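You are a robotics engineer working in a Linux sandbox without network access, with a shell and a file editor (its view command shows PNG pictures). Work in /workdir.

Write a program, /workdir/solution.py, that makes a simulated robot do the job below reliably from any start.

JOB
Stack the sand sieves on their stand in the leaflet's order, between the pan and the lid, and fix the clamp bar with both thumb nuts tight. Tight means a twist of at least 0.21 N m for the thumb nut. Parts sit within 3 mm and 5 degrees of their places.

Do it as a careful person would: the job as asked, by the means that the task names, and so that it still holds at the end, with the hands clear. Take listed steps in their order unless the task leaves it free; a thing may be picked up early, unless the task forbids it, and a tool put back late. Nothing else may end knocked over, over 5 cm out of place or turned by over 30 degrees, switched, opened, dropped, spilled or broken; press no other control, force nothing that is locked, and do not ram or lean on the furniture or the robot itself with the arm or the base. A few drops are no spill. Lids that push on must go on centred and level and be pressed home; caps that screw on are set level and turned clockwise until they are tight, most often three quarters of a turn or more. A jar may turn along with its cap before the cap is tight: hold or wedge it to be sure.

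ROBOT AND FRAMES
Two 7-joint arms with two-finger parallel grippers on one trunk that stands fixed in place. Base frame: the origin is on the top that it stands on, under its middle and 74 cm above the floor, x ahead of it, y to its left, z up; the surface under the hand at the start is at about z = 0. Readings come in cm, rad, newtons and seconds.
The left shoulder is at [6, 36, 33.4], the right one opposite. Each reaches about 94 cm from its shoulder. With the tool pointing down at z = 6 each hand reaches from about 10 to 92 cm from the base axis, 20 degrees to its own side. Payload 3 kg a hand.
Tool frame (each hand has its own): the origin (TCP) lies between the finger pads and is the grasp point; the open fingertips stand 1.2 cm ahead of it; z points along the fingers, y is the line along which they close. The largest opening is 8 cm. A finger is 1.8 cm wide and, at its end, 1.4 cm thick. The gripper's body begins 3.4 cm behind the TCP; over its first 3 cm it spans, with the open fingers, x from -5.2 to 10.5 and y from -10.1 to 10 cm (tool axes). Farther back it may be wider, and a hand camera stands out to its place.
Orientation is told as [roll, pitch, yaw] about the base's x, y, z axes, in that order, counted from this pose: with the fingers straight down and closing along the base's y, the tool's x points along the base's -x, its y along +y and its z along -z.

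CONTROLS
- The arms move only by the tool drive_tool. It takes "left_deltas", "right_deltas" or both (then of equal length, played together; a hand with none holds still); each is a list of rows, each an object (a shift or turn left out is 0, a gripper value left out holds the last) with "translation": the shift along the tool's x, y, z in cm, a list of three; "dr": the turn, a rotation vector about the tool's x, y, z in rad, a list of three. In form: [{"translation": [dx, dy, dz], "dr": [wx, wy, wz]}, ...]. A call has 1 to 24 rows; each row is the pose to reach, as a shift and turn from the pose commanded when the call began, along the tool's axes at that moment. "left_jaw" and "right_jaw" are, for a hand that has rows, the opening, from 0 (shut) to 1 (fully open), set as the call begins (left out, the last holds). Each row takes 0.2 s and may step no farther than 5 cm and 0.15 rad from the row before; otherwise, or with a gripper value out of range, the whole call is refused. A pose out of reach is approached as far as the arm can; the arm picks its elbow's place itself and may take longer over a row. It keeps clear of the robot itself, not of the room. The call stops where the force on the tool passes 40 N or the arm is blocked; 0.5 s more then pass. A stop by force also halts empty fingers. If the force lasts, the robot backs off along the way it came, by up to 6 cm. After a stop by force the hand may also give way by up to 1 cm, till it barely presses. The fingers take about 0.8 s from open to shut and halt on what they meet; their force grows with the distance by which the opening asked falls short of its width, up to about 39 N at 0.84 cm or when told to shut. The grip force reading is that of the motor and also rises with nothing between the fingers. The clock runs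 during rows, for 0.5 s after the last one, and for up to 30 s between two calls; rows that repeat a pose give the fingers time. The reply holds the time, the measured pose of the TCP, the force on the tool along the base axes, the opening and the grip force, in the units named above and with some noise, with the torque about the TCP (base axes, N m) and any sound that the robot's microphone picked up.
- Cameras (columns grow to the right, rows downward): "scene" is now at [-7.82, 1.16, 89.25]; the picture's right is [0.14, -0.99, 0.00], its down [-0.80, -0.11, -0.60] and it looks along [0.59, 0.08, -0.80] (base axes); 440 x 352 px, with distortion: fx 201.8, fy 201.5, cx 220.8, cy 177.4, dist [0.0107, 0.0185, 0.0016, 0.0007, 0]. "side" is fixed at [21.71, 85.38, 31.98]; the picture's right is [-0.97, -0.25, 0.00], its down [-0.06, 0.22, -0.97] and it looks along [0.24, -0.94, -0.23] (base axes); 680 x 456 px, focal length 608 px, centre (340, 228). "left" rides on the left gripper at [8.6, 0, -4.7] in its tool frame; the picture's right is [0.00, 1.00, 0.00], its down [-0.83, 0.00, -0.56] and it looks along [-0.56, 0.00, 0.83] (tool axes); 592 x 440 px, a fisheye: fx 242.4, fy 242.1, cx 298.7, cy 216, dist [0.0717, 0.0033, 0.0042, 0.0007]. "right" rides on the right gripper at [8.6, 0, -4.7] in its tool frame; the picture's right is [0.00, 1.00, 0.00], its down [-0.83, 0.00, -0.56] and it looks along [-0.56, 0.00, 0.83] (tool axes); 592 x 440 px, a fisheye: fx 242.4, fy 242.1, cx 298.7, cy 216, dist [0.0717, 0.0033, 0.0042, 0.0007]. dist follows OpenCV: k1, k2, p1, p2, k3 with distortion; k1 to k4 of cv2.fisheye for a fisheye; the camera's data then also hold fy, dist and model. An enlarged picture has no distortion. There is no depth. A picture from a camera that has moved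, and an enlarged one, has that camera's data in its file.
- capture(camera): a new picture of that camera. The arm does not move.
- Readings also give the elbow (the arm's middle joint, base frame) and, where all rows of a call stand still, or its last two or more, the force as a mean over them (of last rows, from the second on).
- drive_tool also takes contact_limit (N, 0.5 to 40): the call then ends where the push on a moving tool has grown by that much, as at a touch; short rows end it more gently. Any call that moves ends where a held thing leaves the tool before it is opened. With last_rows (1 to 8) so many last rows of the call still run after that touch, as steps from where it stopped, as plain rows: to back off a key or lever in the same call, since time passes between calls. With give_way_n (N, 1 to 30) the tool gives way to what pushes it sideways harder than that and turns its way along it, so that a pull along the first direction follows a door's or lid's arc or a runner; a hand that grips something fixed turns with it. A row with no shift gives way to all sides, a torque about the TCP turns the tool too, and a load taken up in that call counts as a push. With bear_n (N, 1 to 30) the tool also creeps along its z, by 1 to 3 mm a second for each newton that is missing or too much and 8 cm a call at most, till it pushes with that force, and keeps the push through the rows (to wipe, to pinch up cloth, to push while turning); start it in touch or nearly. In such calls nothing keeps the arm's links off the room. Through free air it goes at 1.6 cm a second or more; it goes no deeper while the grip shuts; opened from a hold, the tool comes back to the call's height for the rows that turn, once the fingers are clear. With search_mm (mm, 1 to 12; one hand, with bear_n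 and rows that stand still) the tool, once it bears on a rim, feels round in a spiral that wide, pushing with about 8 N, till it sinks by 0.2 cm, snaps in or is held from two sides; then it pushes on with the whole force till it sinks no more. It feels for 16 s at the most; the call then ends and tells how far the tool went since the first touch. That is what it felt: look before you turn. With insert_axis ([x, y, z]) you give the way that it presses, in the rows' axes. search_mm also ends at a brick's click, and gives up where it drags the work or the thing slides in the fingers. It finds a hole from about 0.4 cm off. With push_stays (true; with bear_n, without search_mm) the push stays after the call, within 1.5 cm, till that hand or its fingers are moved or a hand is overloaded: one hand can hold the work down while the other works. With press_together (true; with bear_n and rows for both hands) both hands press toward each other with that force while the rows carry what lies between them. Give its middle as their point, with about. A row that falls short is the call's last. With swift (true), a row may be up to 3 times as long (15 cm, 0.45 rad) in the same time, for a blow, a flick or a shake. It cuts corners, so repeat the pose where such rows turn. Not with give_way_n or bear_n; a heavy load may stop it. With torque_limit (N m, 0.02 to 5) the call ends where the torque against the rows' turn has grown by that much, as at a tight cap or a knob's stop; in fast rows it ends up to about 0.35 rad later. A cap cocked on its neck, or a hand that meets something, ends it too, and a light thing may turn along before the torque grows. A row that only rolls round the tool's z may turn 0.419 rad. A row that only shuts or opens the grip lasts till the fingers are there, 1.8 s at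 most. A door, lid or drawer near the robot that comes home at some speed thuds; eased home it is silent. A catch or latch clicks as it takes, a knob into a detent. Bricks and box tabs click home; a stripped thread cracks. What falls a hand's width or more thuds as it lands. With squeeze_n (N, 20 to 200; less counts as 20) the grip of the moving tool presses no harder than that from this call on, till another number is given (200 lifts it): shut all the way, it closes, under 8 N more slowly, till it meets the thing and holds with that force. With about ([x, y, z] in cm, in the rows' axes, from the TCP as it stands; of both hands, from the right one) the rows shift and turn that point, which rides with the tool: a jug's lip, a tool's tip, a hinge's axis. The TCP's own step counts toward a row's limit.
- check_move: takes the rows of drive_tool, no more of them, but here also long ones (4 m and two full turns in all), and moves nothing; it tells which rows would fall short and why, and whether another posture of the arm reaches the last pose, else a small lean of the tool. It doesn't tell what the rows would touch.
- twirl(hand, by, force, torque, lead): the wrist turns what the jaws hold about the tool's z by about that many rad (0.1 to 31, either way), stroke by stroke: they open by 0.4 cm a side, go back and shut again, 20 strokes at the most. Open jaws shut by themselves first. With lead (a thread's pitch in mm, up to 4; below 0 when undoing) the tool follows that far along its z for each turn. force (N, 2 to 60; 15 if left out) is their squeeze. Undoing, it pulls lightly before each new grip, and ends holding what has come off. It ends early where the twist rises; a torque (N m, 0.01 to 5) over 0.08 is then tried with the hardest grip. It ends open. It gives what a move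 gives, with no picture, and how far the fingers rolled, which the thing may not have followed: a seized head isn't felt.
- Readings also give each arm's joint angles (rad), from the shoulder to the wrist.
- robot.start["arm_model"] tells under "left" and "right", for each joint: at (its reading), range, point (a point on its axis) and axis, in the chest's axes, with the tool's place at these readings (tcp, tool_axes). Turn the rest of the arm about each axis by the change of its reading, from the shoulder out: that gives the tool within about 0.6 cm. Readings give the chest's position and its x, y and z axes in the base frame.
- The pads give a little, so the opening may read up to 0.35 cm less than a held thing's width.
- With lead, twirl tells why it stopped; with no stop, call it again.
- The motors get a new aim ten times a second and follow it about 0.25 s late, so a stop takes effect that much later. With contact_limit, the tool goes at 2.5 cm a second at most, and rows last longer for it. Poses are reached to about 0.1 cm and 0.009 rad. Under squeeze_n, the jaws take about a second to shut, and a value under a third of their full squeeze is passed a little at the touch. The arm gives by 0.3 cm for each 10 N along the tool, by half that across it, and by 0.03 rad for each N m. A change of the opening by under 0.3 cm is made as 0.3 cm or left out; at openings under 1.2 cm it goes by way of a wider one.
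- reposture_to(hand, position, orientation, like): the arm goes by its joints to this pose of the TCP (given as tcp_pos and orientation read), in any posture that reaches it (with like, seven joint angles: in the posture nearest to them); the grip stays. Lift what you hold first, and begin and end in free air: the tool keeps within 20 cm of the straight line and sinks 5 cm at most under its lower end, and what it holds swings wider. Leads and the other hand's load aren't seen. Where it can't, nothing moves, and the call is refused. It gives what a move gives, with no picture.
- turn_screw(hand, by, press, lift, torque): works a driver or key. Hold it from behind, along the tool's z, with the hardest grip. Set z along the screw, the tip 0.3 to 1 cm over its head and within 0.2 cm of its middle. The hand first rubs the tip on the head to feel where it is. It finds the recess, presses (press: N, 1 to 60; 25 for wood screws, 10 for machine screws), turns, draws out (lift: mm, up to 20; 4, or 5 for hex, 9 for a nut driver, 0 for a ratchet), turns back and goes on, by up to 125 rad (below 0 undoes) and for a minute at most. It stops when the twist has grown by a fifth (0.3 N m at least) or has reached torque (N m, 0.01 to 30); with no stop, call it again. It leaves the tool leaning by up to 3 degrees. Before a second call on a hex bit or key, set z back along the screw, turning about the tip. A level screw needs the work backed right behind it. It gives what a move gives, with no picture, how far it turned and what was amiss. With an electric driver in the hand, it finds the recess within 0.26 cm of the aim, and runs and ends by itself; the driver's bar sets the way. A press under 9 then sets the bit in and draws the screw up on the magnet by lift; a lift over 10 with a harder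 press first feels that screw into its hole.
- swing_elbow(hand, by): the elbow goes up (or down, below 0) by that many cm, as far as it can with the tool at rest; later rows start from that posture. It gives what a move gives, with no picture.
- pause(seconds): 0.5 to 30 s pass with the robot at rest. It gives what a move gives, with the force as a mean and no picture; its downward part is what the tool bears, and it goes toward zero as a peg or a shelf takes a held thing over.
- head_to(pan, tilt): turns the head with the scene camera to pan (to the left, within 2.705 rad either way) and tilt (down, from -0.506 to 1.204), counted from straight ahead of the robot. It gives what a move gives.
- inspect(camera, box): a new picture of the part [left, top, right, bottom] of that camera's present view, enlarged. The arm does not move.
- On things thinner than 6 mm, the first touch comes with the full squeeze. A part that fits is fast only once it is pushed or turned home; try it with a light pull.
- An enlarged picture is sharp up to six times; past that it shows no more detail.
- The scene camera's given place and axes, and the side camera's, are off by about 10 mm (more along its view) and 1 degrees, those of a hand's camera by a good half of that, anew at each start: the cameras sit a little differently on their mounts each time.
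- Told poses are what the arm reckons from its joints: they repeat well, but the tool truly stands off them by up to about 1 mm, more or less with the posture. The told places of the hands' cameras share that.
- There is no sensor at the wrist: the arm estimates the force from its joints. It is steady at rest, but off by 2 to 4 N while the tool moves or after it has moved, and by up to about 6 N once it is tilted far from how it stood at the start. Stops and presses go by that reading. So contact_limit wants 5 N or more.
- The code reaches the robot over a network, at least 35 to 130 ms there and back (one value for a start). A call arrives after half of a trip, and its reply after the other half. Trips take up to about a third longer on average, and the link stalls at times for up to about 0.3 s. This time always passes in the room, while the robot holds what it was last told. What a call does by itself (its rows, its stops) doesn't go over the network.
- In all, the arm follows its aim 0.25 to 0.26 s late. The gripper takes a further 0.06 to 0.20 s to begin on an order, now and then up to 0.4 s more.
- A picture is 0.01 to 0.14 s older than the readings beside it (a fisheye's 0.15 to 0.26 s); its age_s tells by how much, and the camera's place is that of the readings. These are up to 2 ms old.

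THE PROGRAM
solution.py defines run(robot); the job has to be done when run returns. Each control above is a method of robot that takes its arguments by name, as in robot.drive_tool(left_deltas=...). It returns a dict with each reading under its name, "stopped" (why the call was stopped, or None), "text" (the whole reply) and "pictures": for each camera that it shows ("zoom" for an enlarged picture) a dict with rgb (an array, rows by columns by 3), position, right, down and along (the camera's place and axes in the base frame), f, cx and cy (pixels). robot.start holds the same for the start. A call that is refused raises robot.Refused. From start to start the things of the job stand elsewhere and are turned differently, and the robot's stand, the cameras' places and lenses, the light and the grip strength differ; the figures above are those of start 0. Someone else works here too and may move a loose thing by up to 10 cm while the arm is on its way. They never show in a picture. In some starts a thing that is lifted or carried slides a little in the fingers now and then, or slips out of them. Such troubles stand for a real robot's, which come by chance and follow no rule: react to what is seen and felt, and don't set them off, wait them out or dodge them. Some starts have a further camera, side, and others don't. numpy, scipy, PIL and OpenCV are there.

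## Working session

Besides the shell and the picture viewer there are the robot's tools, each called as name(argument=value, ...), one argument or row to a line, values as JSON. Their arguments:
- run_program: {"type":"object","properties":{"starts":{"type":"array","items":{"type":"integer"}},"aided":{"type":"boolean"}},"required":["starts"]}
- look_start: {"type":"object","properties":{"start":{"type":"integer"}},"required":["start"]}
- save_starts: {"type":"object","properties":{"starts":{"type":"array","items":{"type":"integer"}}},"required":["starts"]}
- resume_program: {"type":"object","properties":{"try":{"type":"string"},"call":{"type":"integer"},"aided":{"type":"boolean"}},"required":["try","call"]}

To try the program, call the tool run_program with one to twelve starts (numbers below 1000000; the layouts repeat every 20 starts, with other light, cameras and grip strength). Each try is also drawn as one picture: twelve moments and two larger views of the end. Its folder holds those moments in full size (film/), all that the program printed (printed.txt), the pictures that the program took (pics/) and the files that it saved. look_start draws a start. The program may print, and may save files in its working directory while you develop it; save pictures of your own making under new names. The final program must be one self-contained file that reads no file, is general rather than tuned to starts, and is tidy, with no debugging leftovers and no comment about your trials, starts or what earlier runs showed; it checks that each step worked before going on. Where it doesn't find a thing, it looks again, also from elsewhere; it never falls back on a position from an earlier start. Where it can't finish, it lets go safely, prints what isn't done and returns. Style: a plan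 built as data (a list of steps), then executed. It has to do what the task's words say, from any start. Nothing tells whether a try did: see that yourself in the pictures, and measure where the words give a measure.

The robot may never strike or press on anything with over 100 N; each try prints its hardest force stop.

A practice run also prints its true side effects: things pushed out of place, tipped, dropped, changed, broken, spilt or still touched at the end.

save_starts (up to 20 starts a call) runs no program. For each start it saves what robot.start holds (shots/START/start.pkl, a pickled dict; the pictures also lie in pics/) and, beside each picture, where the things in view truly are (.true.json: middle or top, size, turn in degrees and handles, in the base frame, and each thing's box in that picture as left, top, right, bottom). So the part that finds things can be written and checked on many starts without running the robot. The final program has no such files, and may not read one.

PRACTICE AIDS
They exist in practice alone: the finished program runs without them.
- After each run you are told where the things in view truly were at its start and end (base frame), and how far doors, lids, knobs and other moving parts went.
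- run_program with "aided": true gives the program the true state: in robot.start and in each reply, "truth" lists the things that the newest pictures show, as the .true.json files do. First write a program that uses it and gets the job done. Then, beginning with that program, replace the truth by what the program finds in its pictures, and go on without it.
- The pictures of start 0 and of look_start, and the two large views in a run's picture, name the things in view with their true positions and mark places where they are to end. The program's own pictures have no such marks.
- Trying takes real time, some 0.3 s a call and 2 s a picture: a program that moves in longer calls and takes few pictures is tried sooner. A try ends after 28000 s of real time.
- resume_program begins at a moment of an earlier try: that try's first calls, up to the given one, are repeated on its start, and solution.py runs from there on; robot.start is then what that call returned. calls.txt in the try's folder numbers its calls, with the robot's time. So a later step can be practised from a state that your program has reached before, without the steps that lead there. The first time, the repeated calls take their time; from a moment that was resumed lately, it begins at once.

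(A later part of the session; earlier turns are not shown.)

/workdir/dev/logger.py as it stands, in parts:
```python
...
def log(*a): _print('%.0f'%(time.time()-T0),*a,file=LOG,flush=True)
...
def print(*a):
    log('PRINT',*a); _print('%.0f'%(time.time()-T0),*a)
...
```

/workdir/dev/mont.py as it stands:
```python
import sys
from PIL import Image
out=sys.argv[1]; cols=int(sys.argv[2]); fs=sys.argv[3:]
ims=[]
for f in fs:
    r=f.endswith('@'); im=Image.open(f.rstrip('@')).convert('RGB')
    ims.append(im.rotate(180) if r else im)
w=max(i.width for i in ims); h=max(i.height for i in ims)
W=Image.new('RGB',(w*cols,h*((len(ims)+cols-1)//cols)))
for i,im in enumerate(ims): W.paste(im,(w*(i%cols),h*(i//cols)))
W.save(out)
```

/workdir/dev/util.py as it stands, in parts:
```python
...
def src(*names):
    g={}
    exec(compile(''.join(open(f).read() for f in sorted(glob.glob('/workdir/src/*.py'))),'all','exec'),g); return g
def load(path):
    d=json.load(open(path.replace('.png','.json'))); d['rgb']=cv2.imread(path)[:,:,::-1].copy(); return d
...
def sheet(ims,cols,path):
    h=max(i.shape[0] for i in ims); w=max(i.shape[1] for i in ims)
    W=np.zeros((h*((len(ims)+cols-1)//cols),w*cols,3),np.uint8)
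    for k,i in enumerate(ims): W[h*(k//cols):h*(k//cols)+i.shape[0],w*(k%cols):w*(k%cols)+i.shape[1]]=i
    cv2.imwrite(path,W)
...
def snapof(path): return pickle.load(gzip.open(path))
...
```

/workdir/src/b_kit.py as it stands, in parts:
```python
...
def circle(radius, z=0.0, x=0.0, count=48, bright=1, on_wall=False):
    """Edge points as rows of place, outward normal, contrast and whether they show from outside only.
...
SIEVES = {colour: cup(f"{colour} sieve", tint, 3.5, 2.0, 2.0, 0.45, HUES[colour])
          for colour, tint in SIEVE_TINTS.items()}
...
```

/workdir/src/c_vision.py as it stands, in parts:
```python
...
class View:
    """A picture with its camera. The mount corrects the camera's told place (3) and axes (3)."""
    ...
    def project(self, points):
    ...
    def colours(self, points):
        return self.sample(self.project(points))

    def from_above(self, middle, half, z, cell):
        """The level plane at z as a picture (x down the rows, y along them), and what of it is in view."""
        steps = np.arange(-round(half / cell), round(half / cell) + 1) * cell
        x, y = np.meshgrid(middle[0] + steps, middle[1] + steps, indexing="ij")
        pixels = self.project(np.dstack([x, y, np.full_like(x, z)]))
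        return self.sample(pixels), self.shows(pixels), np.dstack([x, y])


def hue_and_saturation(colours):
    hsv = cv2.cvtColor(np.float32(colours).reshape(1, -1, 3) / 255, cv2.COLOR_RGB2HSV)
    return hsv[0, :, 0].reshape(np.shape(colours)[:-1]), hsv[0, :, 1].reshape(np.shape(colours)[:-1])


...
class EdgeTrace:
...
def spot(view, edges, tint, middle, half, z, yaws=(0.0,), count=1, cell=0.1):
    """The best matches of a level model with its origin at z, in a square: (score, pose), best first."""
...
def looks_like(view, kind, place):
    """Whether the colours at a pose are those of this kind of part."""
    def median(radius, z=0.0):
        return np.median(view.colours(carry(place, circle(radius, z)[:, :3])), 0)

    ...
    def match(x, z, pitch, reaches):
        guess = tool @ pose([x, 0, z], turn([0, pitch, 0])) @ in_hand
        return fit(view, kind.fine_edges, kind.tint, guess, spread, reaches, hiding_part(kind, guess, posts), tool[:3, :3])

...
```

View /workdir/dev/m.png

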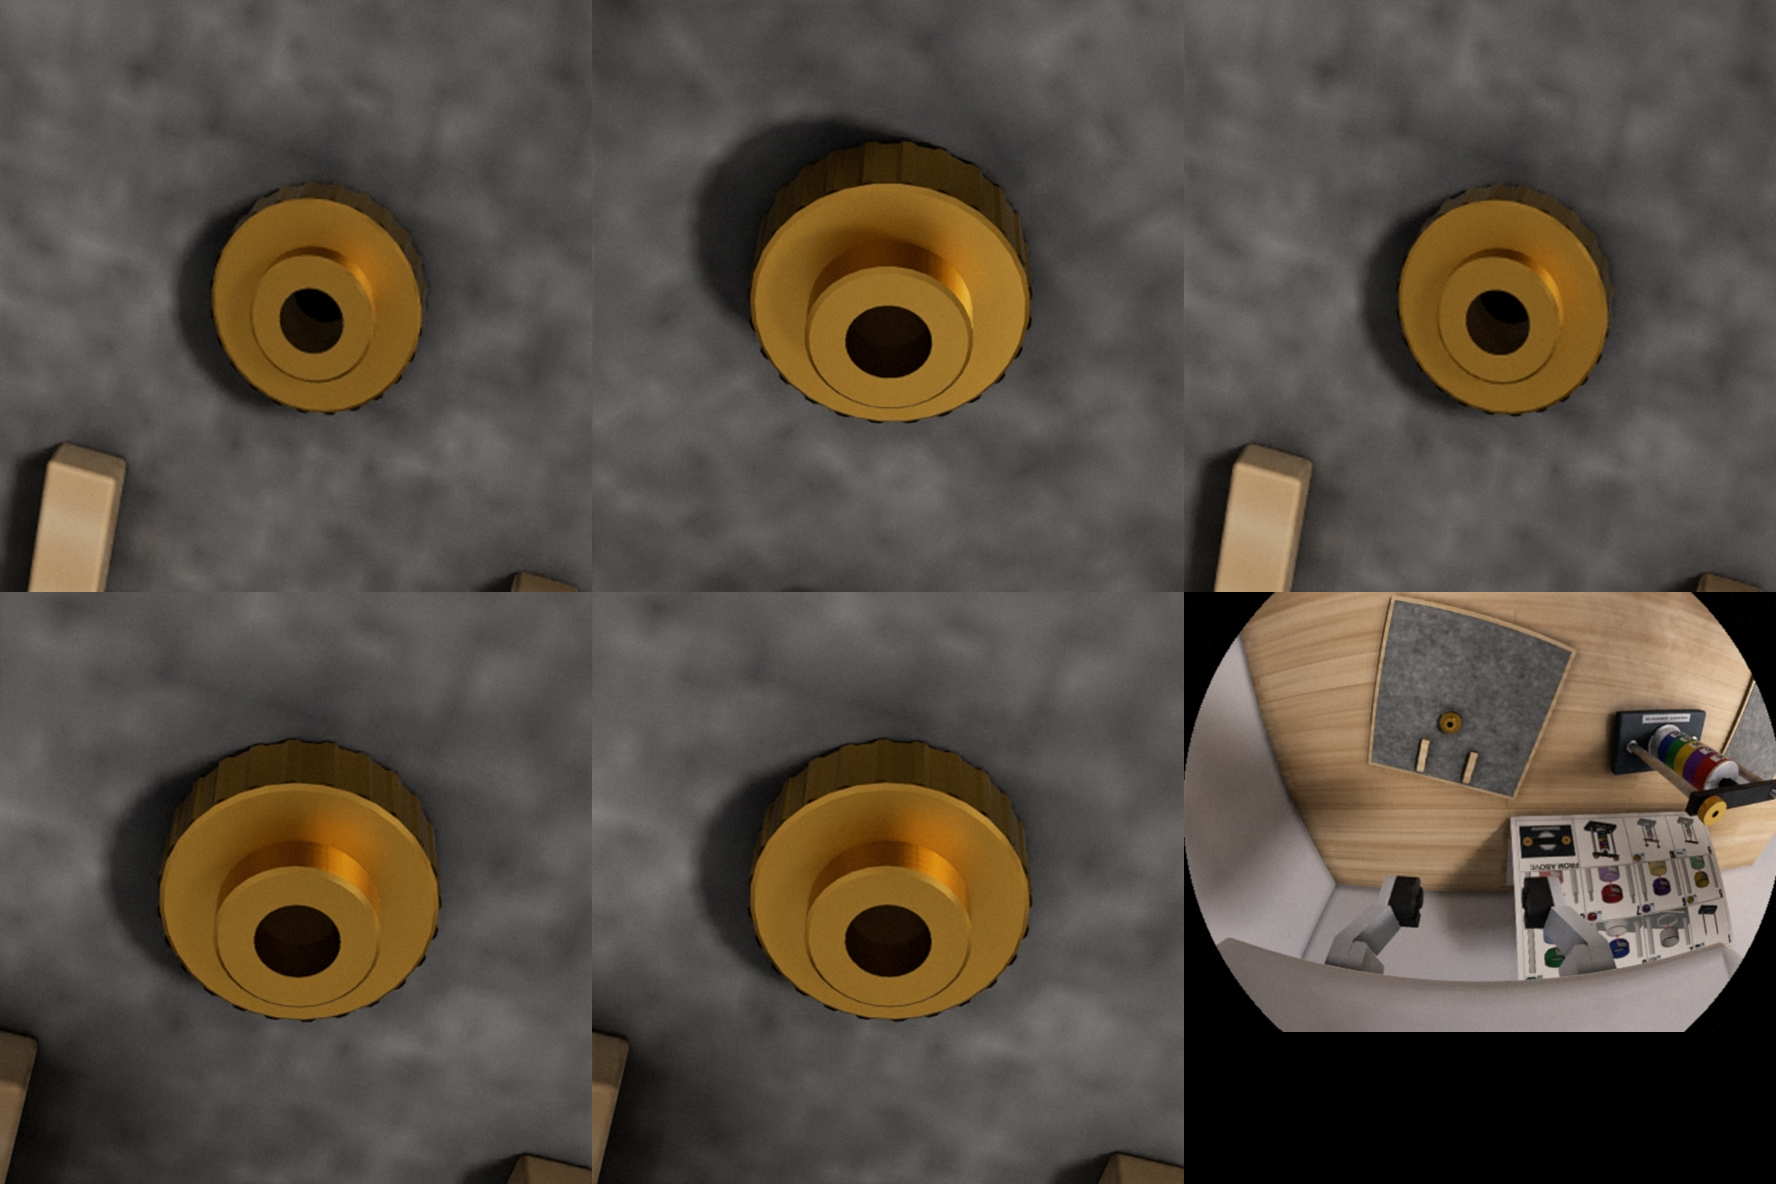

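```bash
cd /workdir && python3 - <<'EOF'
import re,collections
T=collections.Counter(); N=collections.Counter(); last=0; big=[]
for l in open('runs/029_start2/log.txt'):
    m=re.match(r'(\d+) (\d+) (\w+)',l)
    if not m: continue
    t=int(m[1]); T[m[3]]+=t-last; N[m[3]]+=1
    if t-last>7 and m[3]!='twirl': big.append((m[2],m[3],t-last))
    last=t
print({k:(T[k],N[k]) for k in T}); print(big)
EOF
grep -nE "^\S+ (19[0-9]|20[0-9]|21[0-2]) " runs/029_start2/log.txt | cut -c1-200; grep -n "twirl {" runs/029_start2/log.txt | cut -c1-400;  nproc
```

```text
{'drive_tool': (482, 210), 'reposture_to': (360, 132), 'pause': (148, 123), 'capture': (41, 26), 'inspect': (233, 142), 'check_move': (7, 21), 'twirl': (325, 3)}
[('151', 'drive_tool', 11), ('225', 'drive_tool', 9), ('257', 'drive_tool', 9), ('527', 'drive_tool', 10)]
213:368 190 reposture_to {'hand': 'right', 'position': [38.0, -4.0, 28.0], 'orientation': [0.0, 0.0, 0.0], 'like': [0.44, -0.23, 0.34, 2.46, 0.1, 0.91, 0.71]} -> t262.9 p[38.01, -3.97, 27.94] o[-0.007
214:369 191 pause {'seconds': 0.5} ->  []
215:370 192 capture {'camera': 'right'} ->  
216:372 193 reposture_to {'hand': 'right', 'position': [36.0, -46.0, 50.0], 'orientation': [0.0, 0.0, -0.0], 'like': [-0.14, -0.76, -0.12, 2.31, -0.08, 1.58, -0.23]} -> t266.2 p[36.0, -46.02, 49.97] o
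217:374 194 reposture_to {'hand': 'left', 'position': [40.0, 45.0, 28.0], 'orientation': [0.0, 0.0, -0.0], 'like': [-0.16, -0.55, -0.1, 2.75, -0.06, 0.94, -0.21]} -> t267.9 p[40.0, 44.96, 27.98] o[0.0
218:375 195 pause {'seconds': 0.5} ->  []
219:377 196 capture {'camera': 'left'} ->  
220:378 197 inspect {'camera': 'left', 'box': [187, 0, 265, 64]} ->  
221:383 198 reposture_to {'hand': 'left', 'position': [28.41, 37.94, 7.7], 'orientation': [0.0, 0.0, -1.59], 'like': [0.85, 0.27, -1.19, 2.82, -2.27, -0.33, 0.37]} -> t273.9 p[28.38, 37.93, 7.7] o[0.0
222:383 199 drive_tool {'left_deltas': ([-0.14, -1.3, 1.4], [0.0, 0.0, 0.0], 1)} -> t274.7 p[27.11, 37.84, 6.28] o[0.0, 0.004, -1.59] q[ 0.67  0.23 -1.04  2.88 -2.17 -0.24  0.23] F[0.8, -1.2, -0.4] T[
223:384 200 drive_tool {'left_deltas': ([0, 0, 0], [0], 1), 'left_jaw': 0.91} -> t275.7 p[27.11, 37.84, 6.27] o[0.0, 0.004, -1.59] q[ 0.66  0.23 -1.04  2.88 -2.17 -0.24  0.23] F[0.7, -1.2, -0.5] T[0.4
224:385 201 pause {'seconds': 0.5} ->  []
225:386 202 inspect {'camera': 'left', 'box': [178, 185, 374, 334]} ->  
226:389 203 drive_tool {'left_deltas': ([0.14, 1.3, -1.4], [0.0, 0.0, 0.0], 1)} -> t278.7 p[28.46, 37.92, 7.69] o[0.002, 0.002, -1.596] q[ 0.85  0.27 -1.19  2.82 -2.27 -0.33  0.38] F[-0.6, 0.7, 0.0] T
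227:390 204 reposture_to {'hand': 'left', 'position': [28.41, 38.04, 7.7], 'orientation': [0.0, 0.0, -2.19], 'like': [0.74, 0.23, -1.05, 2.8, -2.41, -0.3, -0.07]} -> t280.1 p[28.38, 38.03, 7.68] o[0.0
228:391 205 drive_tool {'left_deltas': ([-0.78, -0.9, 1.4], [0.0, 0.0, 0.0], 1)} -> t281.0 p[27.18, 37.91, 6.31] o[0.002, 0.001, -2.192] q[ 0.53  0.21 -0.88  2.85 -2.33 -0.22 -0.19] F[1.8, 1.2, -0.3] 
229:392 206 drive_tool {'left_deltas': ([0, 0, 0], [0], 1), 'left_jaw': 0.91} -> t281.8 p[27.21, 37.9, 6.33] o[0.002, 0.001, -2.19] q[ 0.53  0.21 -0.88  2.85 -2.33 -0.23 -0.19] F[1.8, 1.3, -0.4] T[0.0
230:393 207 pause {'seconds': 0.5} ->  []
231:394 208 inspect {'camera': 'left', 'box': [181, 182, 375, 329]} ->  
232:394 209 check_move {'left_deltas': ([-0.05, 0.06, 3.3], [0.0, 0.0, -0.02], 2)} ->  ['every row is in reach']
233:395 210 drive_tool {'left_deltas': ([-0.05, 0.06, 0.0], [0.0, 0.0, -0.02], 1)} -> t283.8 p[27.21, 37.9, 6.32] o[0.002, 0.002, -2.173] q[ 0.53  0.21 -0.89  2.85 -2.32 -0.23 -0.18] F[1.9, 0.7, 0.1] 
234:397 211 drive_tool {'left_deltas': ([0.0, -0.0, 3.3], [0.0, 0.0, 0.0], 2), 'contact_limit': 10} -> t285.7 p[27.25, 37.88, 3.02] o[0.002, 0.002, -2.173] q[-0.29  0.26 -0.13  2.86 -2.19 -0.04 -0.4 ]
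235:398 212 pause {'seconds': 0.5} ->  []
601:1188 534 twirl {'hand': 'right', 'by': 30.0, 'torque': 0.35, 'lead': 1.25} -> t748.9 p[38.45, -5.35, 19.86] o[-0.006, -0.011, -0.978] q[ 0.36 -0.09  0.4   2.55  0.04  0.68  1.71] F[1.3, -0.8, 1.3] T[0.07, 0.18, 0.35] w4.47 ['fingers rolled: 16.406', 'strokes: 6']
609:1322 540 twirl {'hand': 'right', 'by': 21.6, 'torque': 0.35, 'lead': 1.25} -> t815.5 p[38.4, -5.31, 19.43] o[-0.01, -0.005, -0.989] q[ 0.32 -0.08  0.44  2.55  0.05  0.67  1.71] F[0.6, -2.4, 0.7] T[0.22, 0.13, 0.17] w4.45 ['fingers rolled: 15.708', 'strokes: 6']
615:1401 544 twirl {'hand': 'right', 'by': 6.44, 'torque': 0.35, 'lead': 1.25} -> t852.4 p[38.42, -5.34, 19.58] o[0.0, 0.002, 1.753] q[ 0.46 -0.08  0.3   2.56  0.04  0.66 -1.02] F[0.0, -0.7, 0.4] T[-0.05, -0.08, 0.22] w4.41 ['fingers rolled: 4.241', 'strokes: 4', 'stopped: the twist at the wrist rose to the torque asked for']
2
```

```bash
cd /workdir && grep -nE "capture|inspect" runs/029_start2/log.txt | awk -F: '$1>120 && $1<222' | cut -c1-110 | tr '\n' ';' | sed "s/{'camera': //g"; echo; ls runs/029_start2/pics | grep -E "(left|right).png" | tr '\n' ' '
```

```text
123:197 106 inspect 'left', 'box': [167, 261, 374, 384]} ->  ;135:214 117 capture 'left'} ->  ;138:222 120 capture 'left'} ->  ;139:223 121 inspect 'left', 'box': [228, 83, 357, 205]} ->  ;140:224 122 inspect 'left', 'box': [252, 123, 330, 197]} ->  ;143:229 125 capture 'left'} ->  ;144:231 126 inspect 'left', 'box': [212, 112, 279, 179]} ->  ;145:232 127 inspect 'left', 'box': [328, 126, 393, 190]} ->  ;146:233 128 inspect 'left', 'box': [213, 0, 293, 75]} ->  ;147:234 129 inspect 'left', 'box': [272, 67, 347, 141]} ->  ;148:235 130 inspect 'left', 'box': [112, 122, 167, 182]} ->  ;149:240 131 inspect 'left', 'box': [80, 123, 190, 179]} ->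  ;153:249 135 inspect 'left', 'box': [208, 147, 356, 277]} ->  ;158:256 140 inspect 'left', 'box': [167, 261, 374, 384]} ->  ;166:275 148 inspect 'left', 'box': [225, 73, 359, 201]} ->  ;167:276 149 inspect 'left', 'box': [167, 261, 375, 384]} ->  ;171:293 153 inspect 'left', 'box': [163, 168, 381, 387]} ->  ;180:307 160 inspect 'left', 'box': [206, 178, 359, 301]} ->  ;187:312 164 capture 'left'} ->  ;188:317 165 inspect 'left', 'box': [316, 17, 377, 172]} ->  ;189:318 166 inspect 'left', 'box': [314, 37, 420, 171]} ->  ;190:320 167 inspect 'left', 'box': [96, 78, 169, 183]} ->  ;191:322 168 inspect 'left', 'box': [231, 0, 385, 98]} ->  ;195:328 172 capture 'right'} ->  ;196:329 173 inspect 'right', 'box': [192, 9, 267, 84]} ->  ;197:334 174 inspect 'right', 'box': [196, 141, 327, 202]} ->  ;198:336 175 inspect 'right', 'box': [295, 115, 341, 161]} ->  ;199:337 176 inspect 'right', 'box': [216, 93, 263, 140]} ->  ;203:345 180 capture 'left'} ->  ;207:354 184 capture 'right'} ->  ;211:364 188 capture 'left'} ->  ;215:370 192 capture 'right'} ->  ;219:377 196 capture 'left'} ->  ;220:378 197 inspect 'left', 'box': [187, 0, 265, 64]} ->  ;
000_left.png 000_right.png 008_right.png 012_right.png 064_right.png 114_left.png 141_left.png 145_left.png 150_left.png 193_left.png 202_right.png 211_left.png 215_right.png 220_left.png 224_right.png 229_left.png 427_right.png 465_right.png 503_right.png 609_right.png 630_right.png 635_right.png 652_right.png 657_right.png 673_right.png 678_right.png 695_right.png 700_right.png 
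```

```bash
cd /workdir && cat > dev/t_sv.py <<'EOF'
import sys; sys.path.insert(0,'dev')
from util import *
G=src(); globals().update(G)
S=snapof('runs/029_start2/snap_7.pkl.gz'); m=S['arms'][0][0]
K=SIEVES['green']
for n in (150,193,211,229):
    v=View(load(f'runs/029_start2/pics/{n}_left.png'),m); c=v.camera[:3,3]
    print(n,c,v.project(np.array([27.1,37.7,3.5])))
    for sc,p in spot(v,K.edges,K.tint,c[:2],26,3.5,count=4,cell=0.15): print('   %.2f'%sc,p[:3,3],looks_like(v,K,p))
EOF
python3 dev/t_sv.py; P=runs/029_start2/pics; python3 dev/mont.py dev/m.png 3 $P/150_left.png $P/193_left.png $P/211_left.png $P/229_left.png $P/194_zoom.png $P/195_zoom.png
```

```text
150 [28.82 28.97 32.46] [379.34  54.89]
   0.73 [27.17 37.82  3.5 ] False
   0.64 [40.07 36.77  3.5 ] False
   0.19 [38.57 22.07  3.5 ] False
   0.14 [35.12  4.22  3.5 ] False
193 [28.79 29.02 32.5 ] [379.94  54.91]
   0.75 [27.14 37.72  3.5 ] False
   0.64 [40.04 36.82  3.5 ] False
   0.14 [35.09  4.42  3.5 ] False
   0.11 [33.74 28.72  3.5 ] False
211 [44.18 21.07 32.46] [187.73 199.12]
   0.60 [40.13 36.82  3.5 ] False
   0.57 [27.08 37.87  3.5 ] False
   0.23 [38.03  1.42  3.5 ] False
   0.15 [42.68 32.47  3.5 ] False
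229 [31.8  46.   32.46] [223.96  27.14]
   0.78 [27.15 37.9   3.5 ] True
   0.65 [40.05 36.85  3.5 ] False
   0.13 [42.15 38.5   3.5 ] False
   0.11 [26.4 32.8  3.5] FalseTraceback (most recent call last):
  File "/workdir/dev/mont.py", line 6, in <module>
    r=f.endswith('@'); im=Image.open(f.rstrip('@')).convert('RGB')
                          ~~~~~~~~~~^^^^^^^^^^^^^^^
    fp = builtins.open(filename, "rb")
FileNotFoundError: [Errno 2] No such file or directory: 'runs/029_start2/pics/195_zoom.png'
```

View /workdir/dev/m.png

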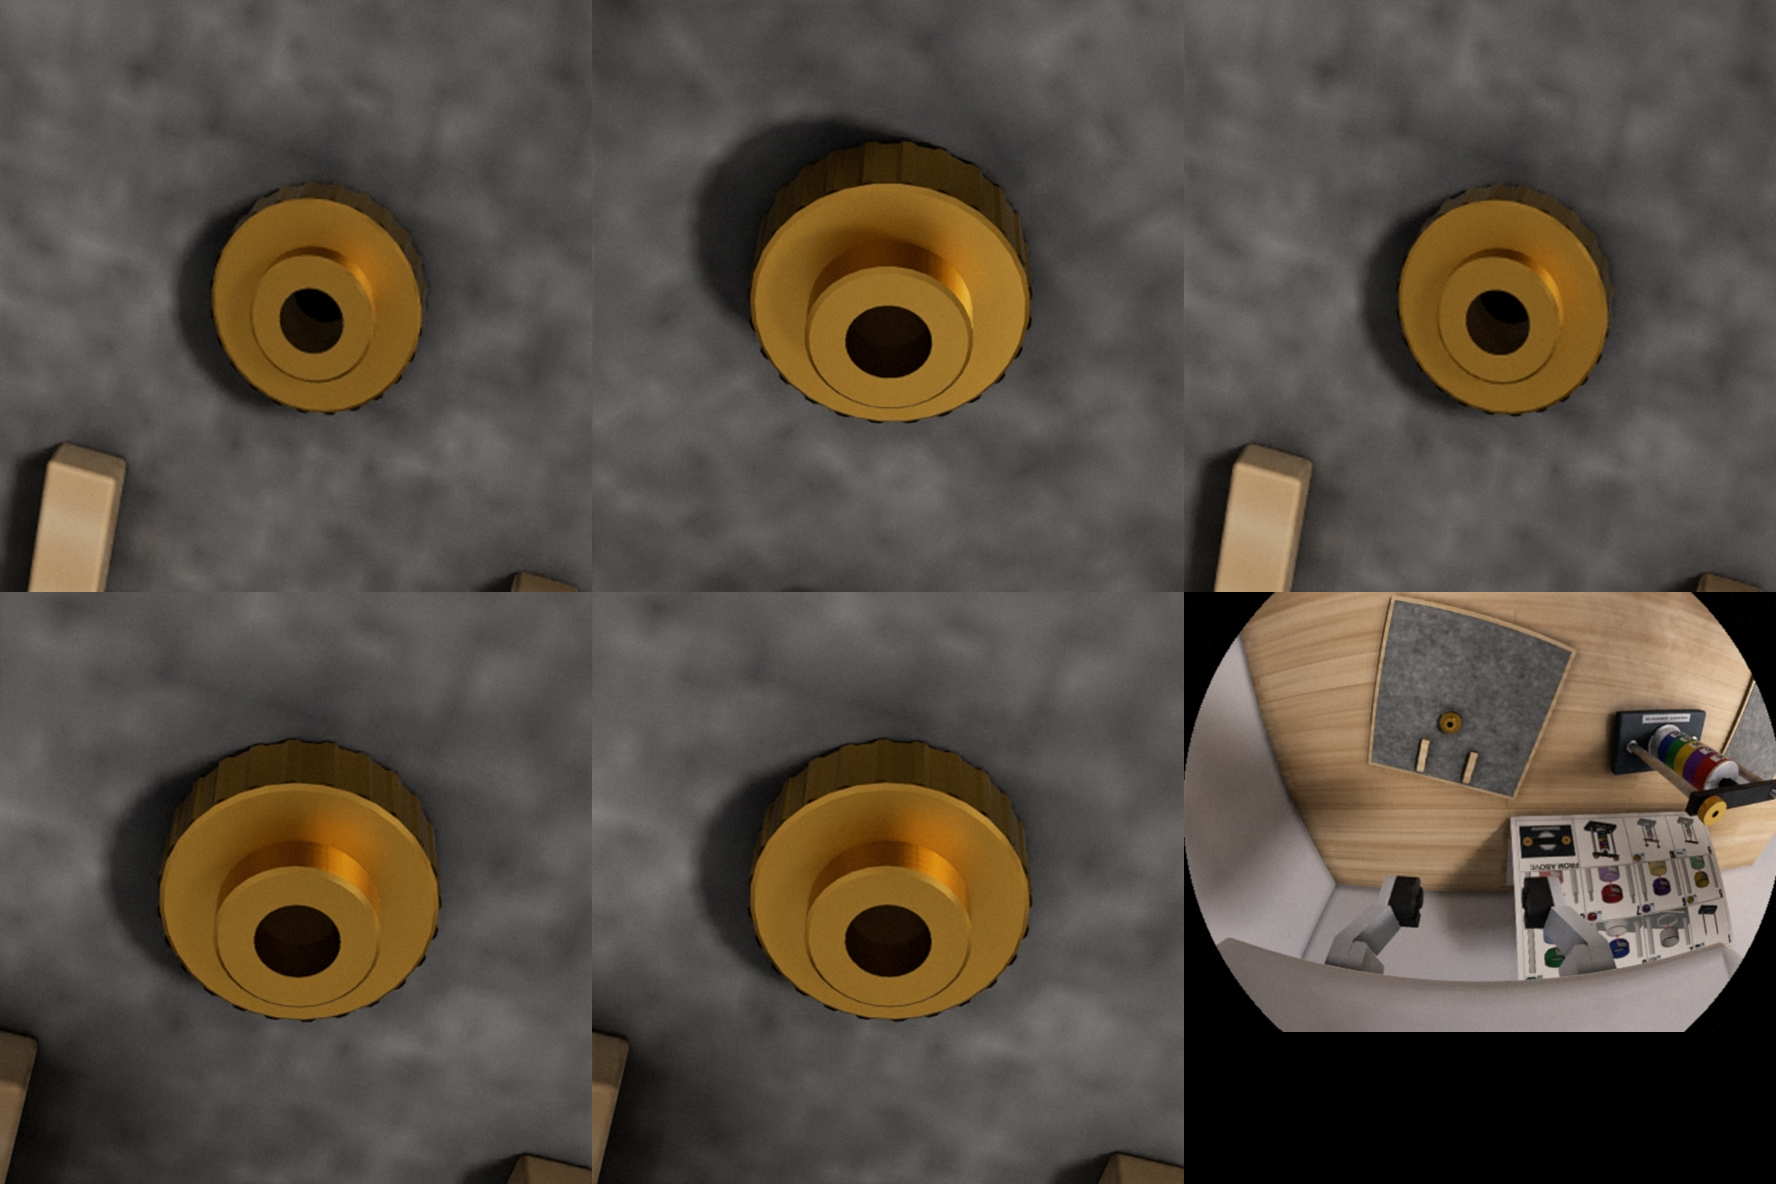

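```bash
cd /workdir && cat > dev/t_sv.py <<'EOF'
import sys; sys.path.insert(0,'dev')
from util import *
G=src(); globals().update(G)
S=snapof('runs/029_start2/snap_7.pkl.gz'); m=S['arms'][0][0]
ims=[]
for n in (150,211,229):
    v=View(load(f'runs/029_start2/pics/{n}_left.png'),m)
    ims.append(cv2.resize(v.from_above((33,30),16,3.5,0.1)[0][::-1,::-1,::-1].astype(np.uint8),None,fx=1.5,fy=1.5))
    for name,p in dict(green=(27.1,37.75),yellow=(40.1,36.8),purple=(25.5,23.8),red=(33.3,30)).items():
        out=[]
        for z in(0,-0.3):
            c=np.median(v.colours(circle(2.57,3.5+z)[:,:3]+[*p,0]),0); out+=[c,np.array(hue_and_saturation(c))]
        print(n,name,*out)
sheet(ims,3,'dev/m.png')
EOF
python3 dev/t_sv.py
```

```text
150 green [135.8  174.91 152.45] [145.54   0.22] [121.18 162.48 137.62] [143.88   0.25]
150 yellow [185.17 167.28  85.36] [49.25  0.54] [186.69 168.27  77.04] [49.92  0.59]
150 purple [103.24  69.26 137.51] [269.88   0.5 ] [104.18  68.15 138.93] [270.54   0.51]
150 red [155.52  68.34  66.85] [1.01 0.57] [153.84  63.68  62.48] [0.79 0.59]
211 green [ 97.   127.63 105.69] [137.02   0.24] [61.44 88.84 67.82] [133.97   0.31]
211 yellow [191.16 176.92 116.77] [48.51  0.39] [170.8  154.29  93.15] [47.24  0.45]
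211 purple [ 93.72  69.3  115.95] [271.4   0.4] [ 77.41  51.42 101.58] [271.09   0.49]
211 red [164.92 110.26 112.63] [357.39   0.33] [139.46  89.6   90.8 ] [358.56   0.36]
229 green [ 60.66 117.11  81.19] [141.83   0.48] [ 56.7  117.14  78.65] [141.79   0.52]
229 yellow [173.06 155.16  66.05] [49.96  0.62] [175.14 155.48  60.24] [49.73  0.66]
229 purple [ 93.07  65.54 120.24] [270.2    0.45] [ 89.05  55.55 121.02] [270.7    0.54]
229 red [134.14  50.95  49.27] [1.19 0.63] [132.62  42.35  39.57] [1.79 0.7 ]
```

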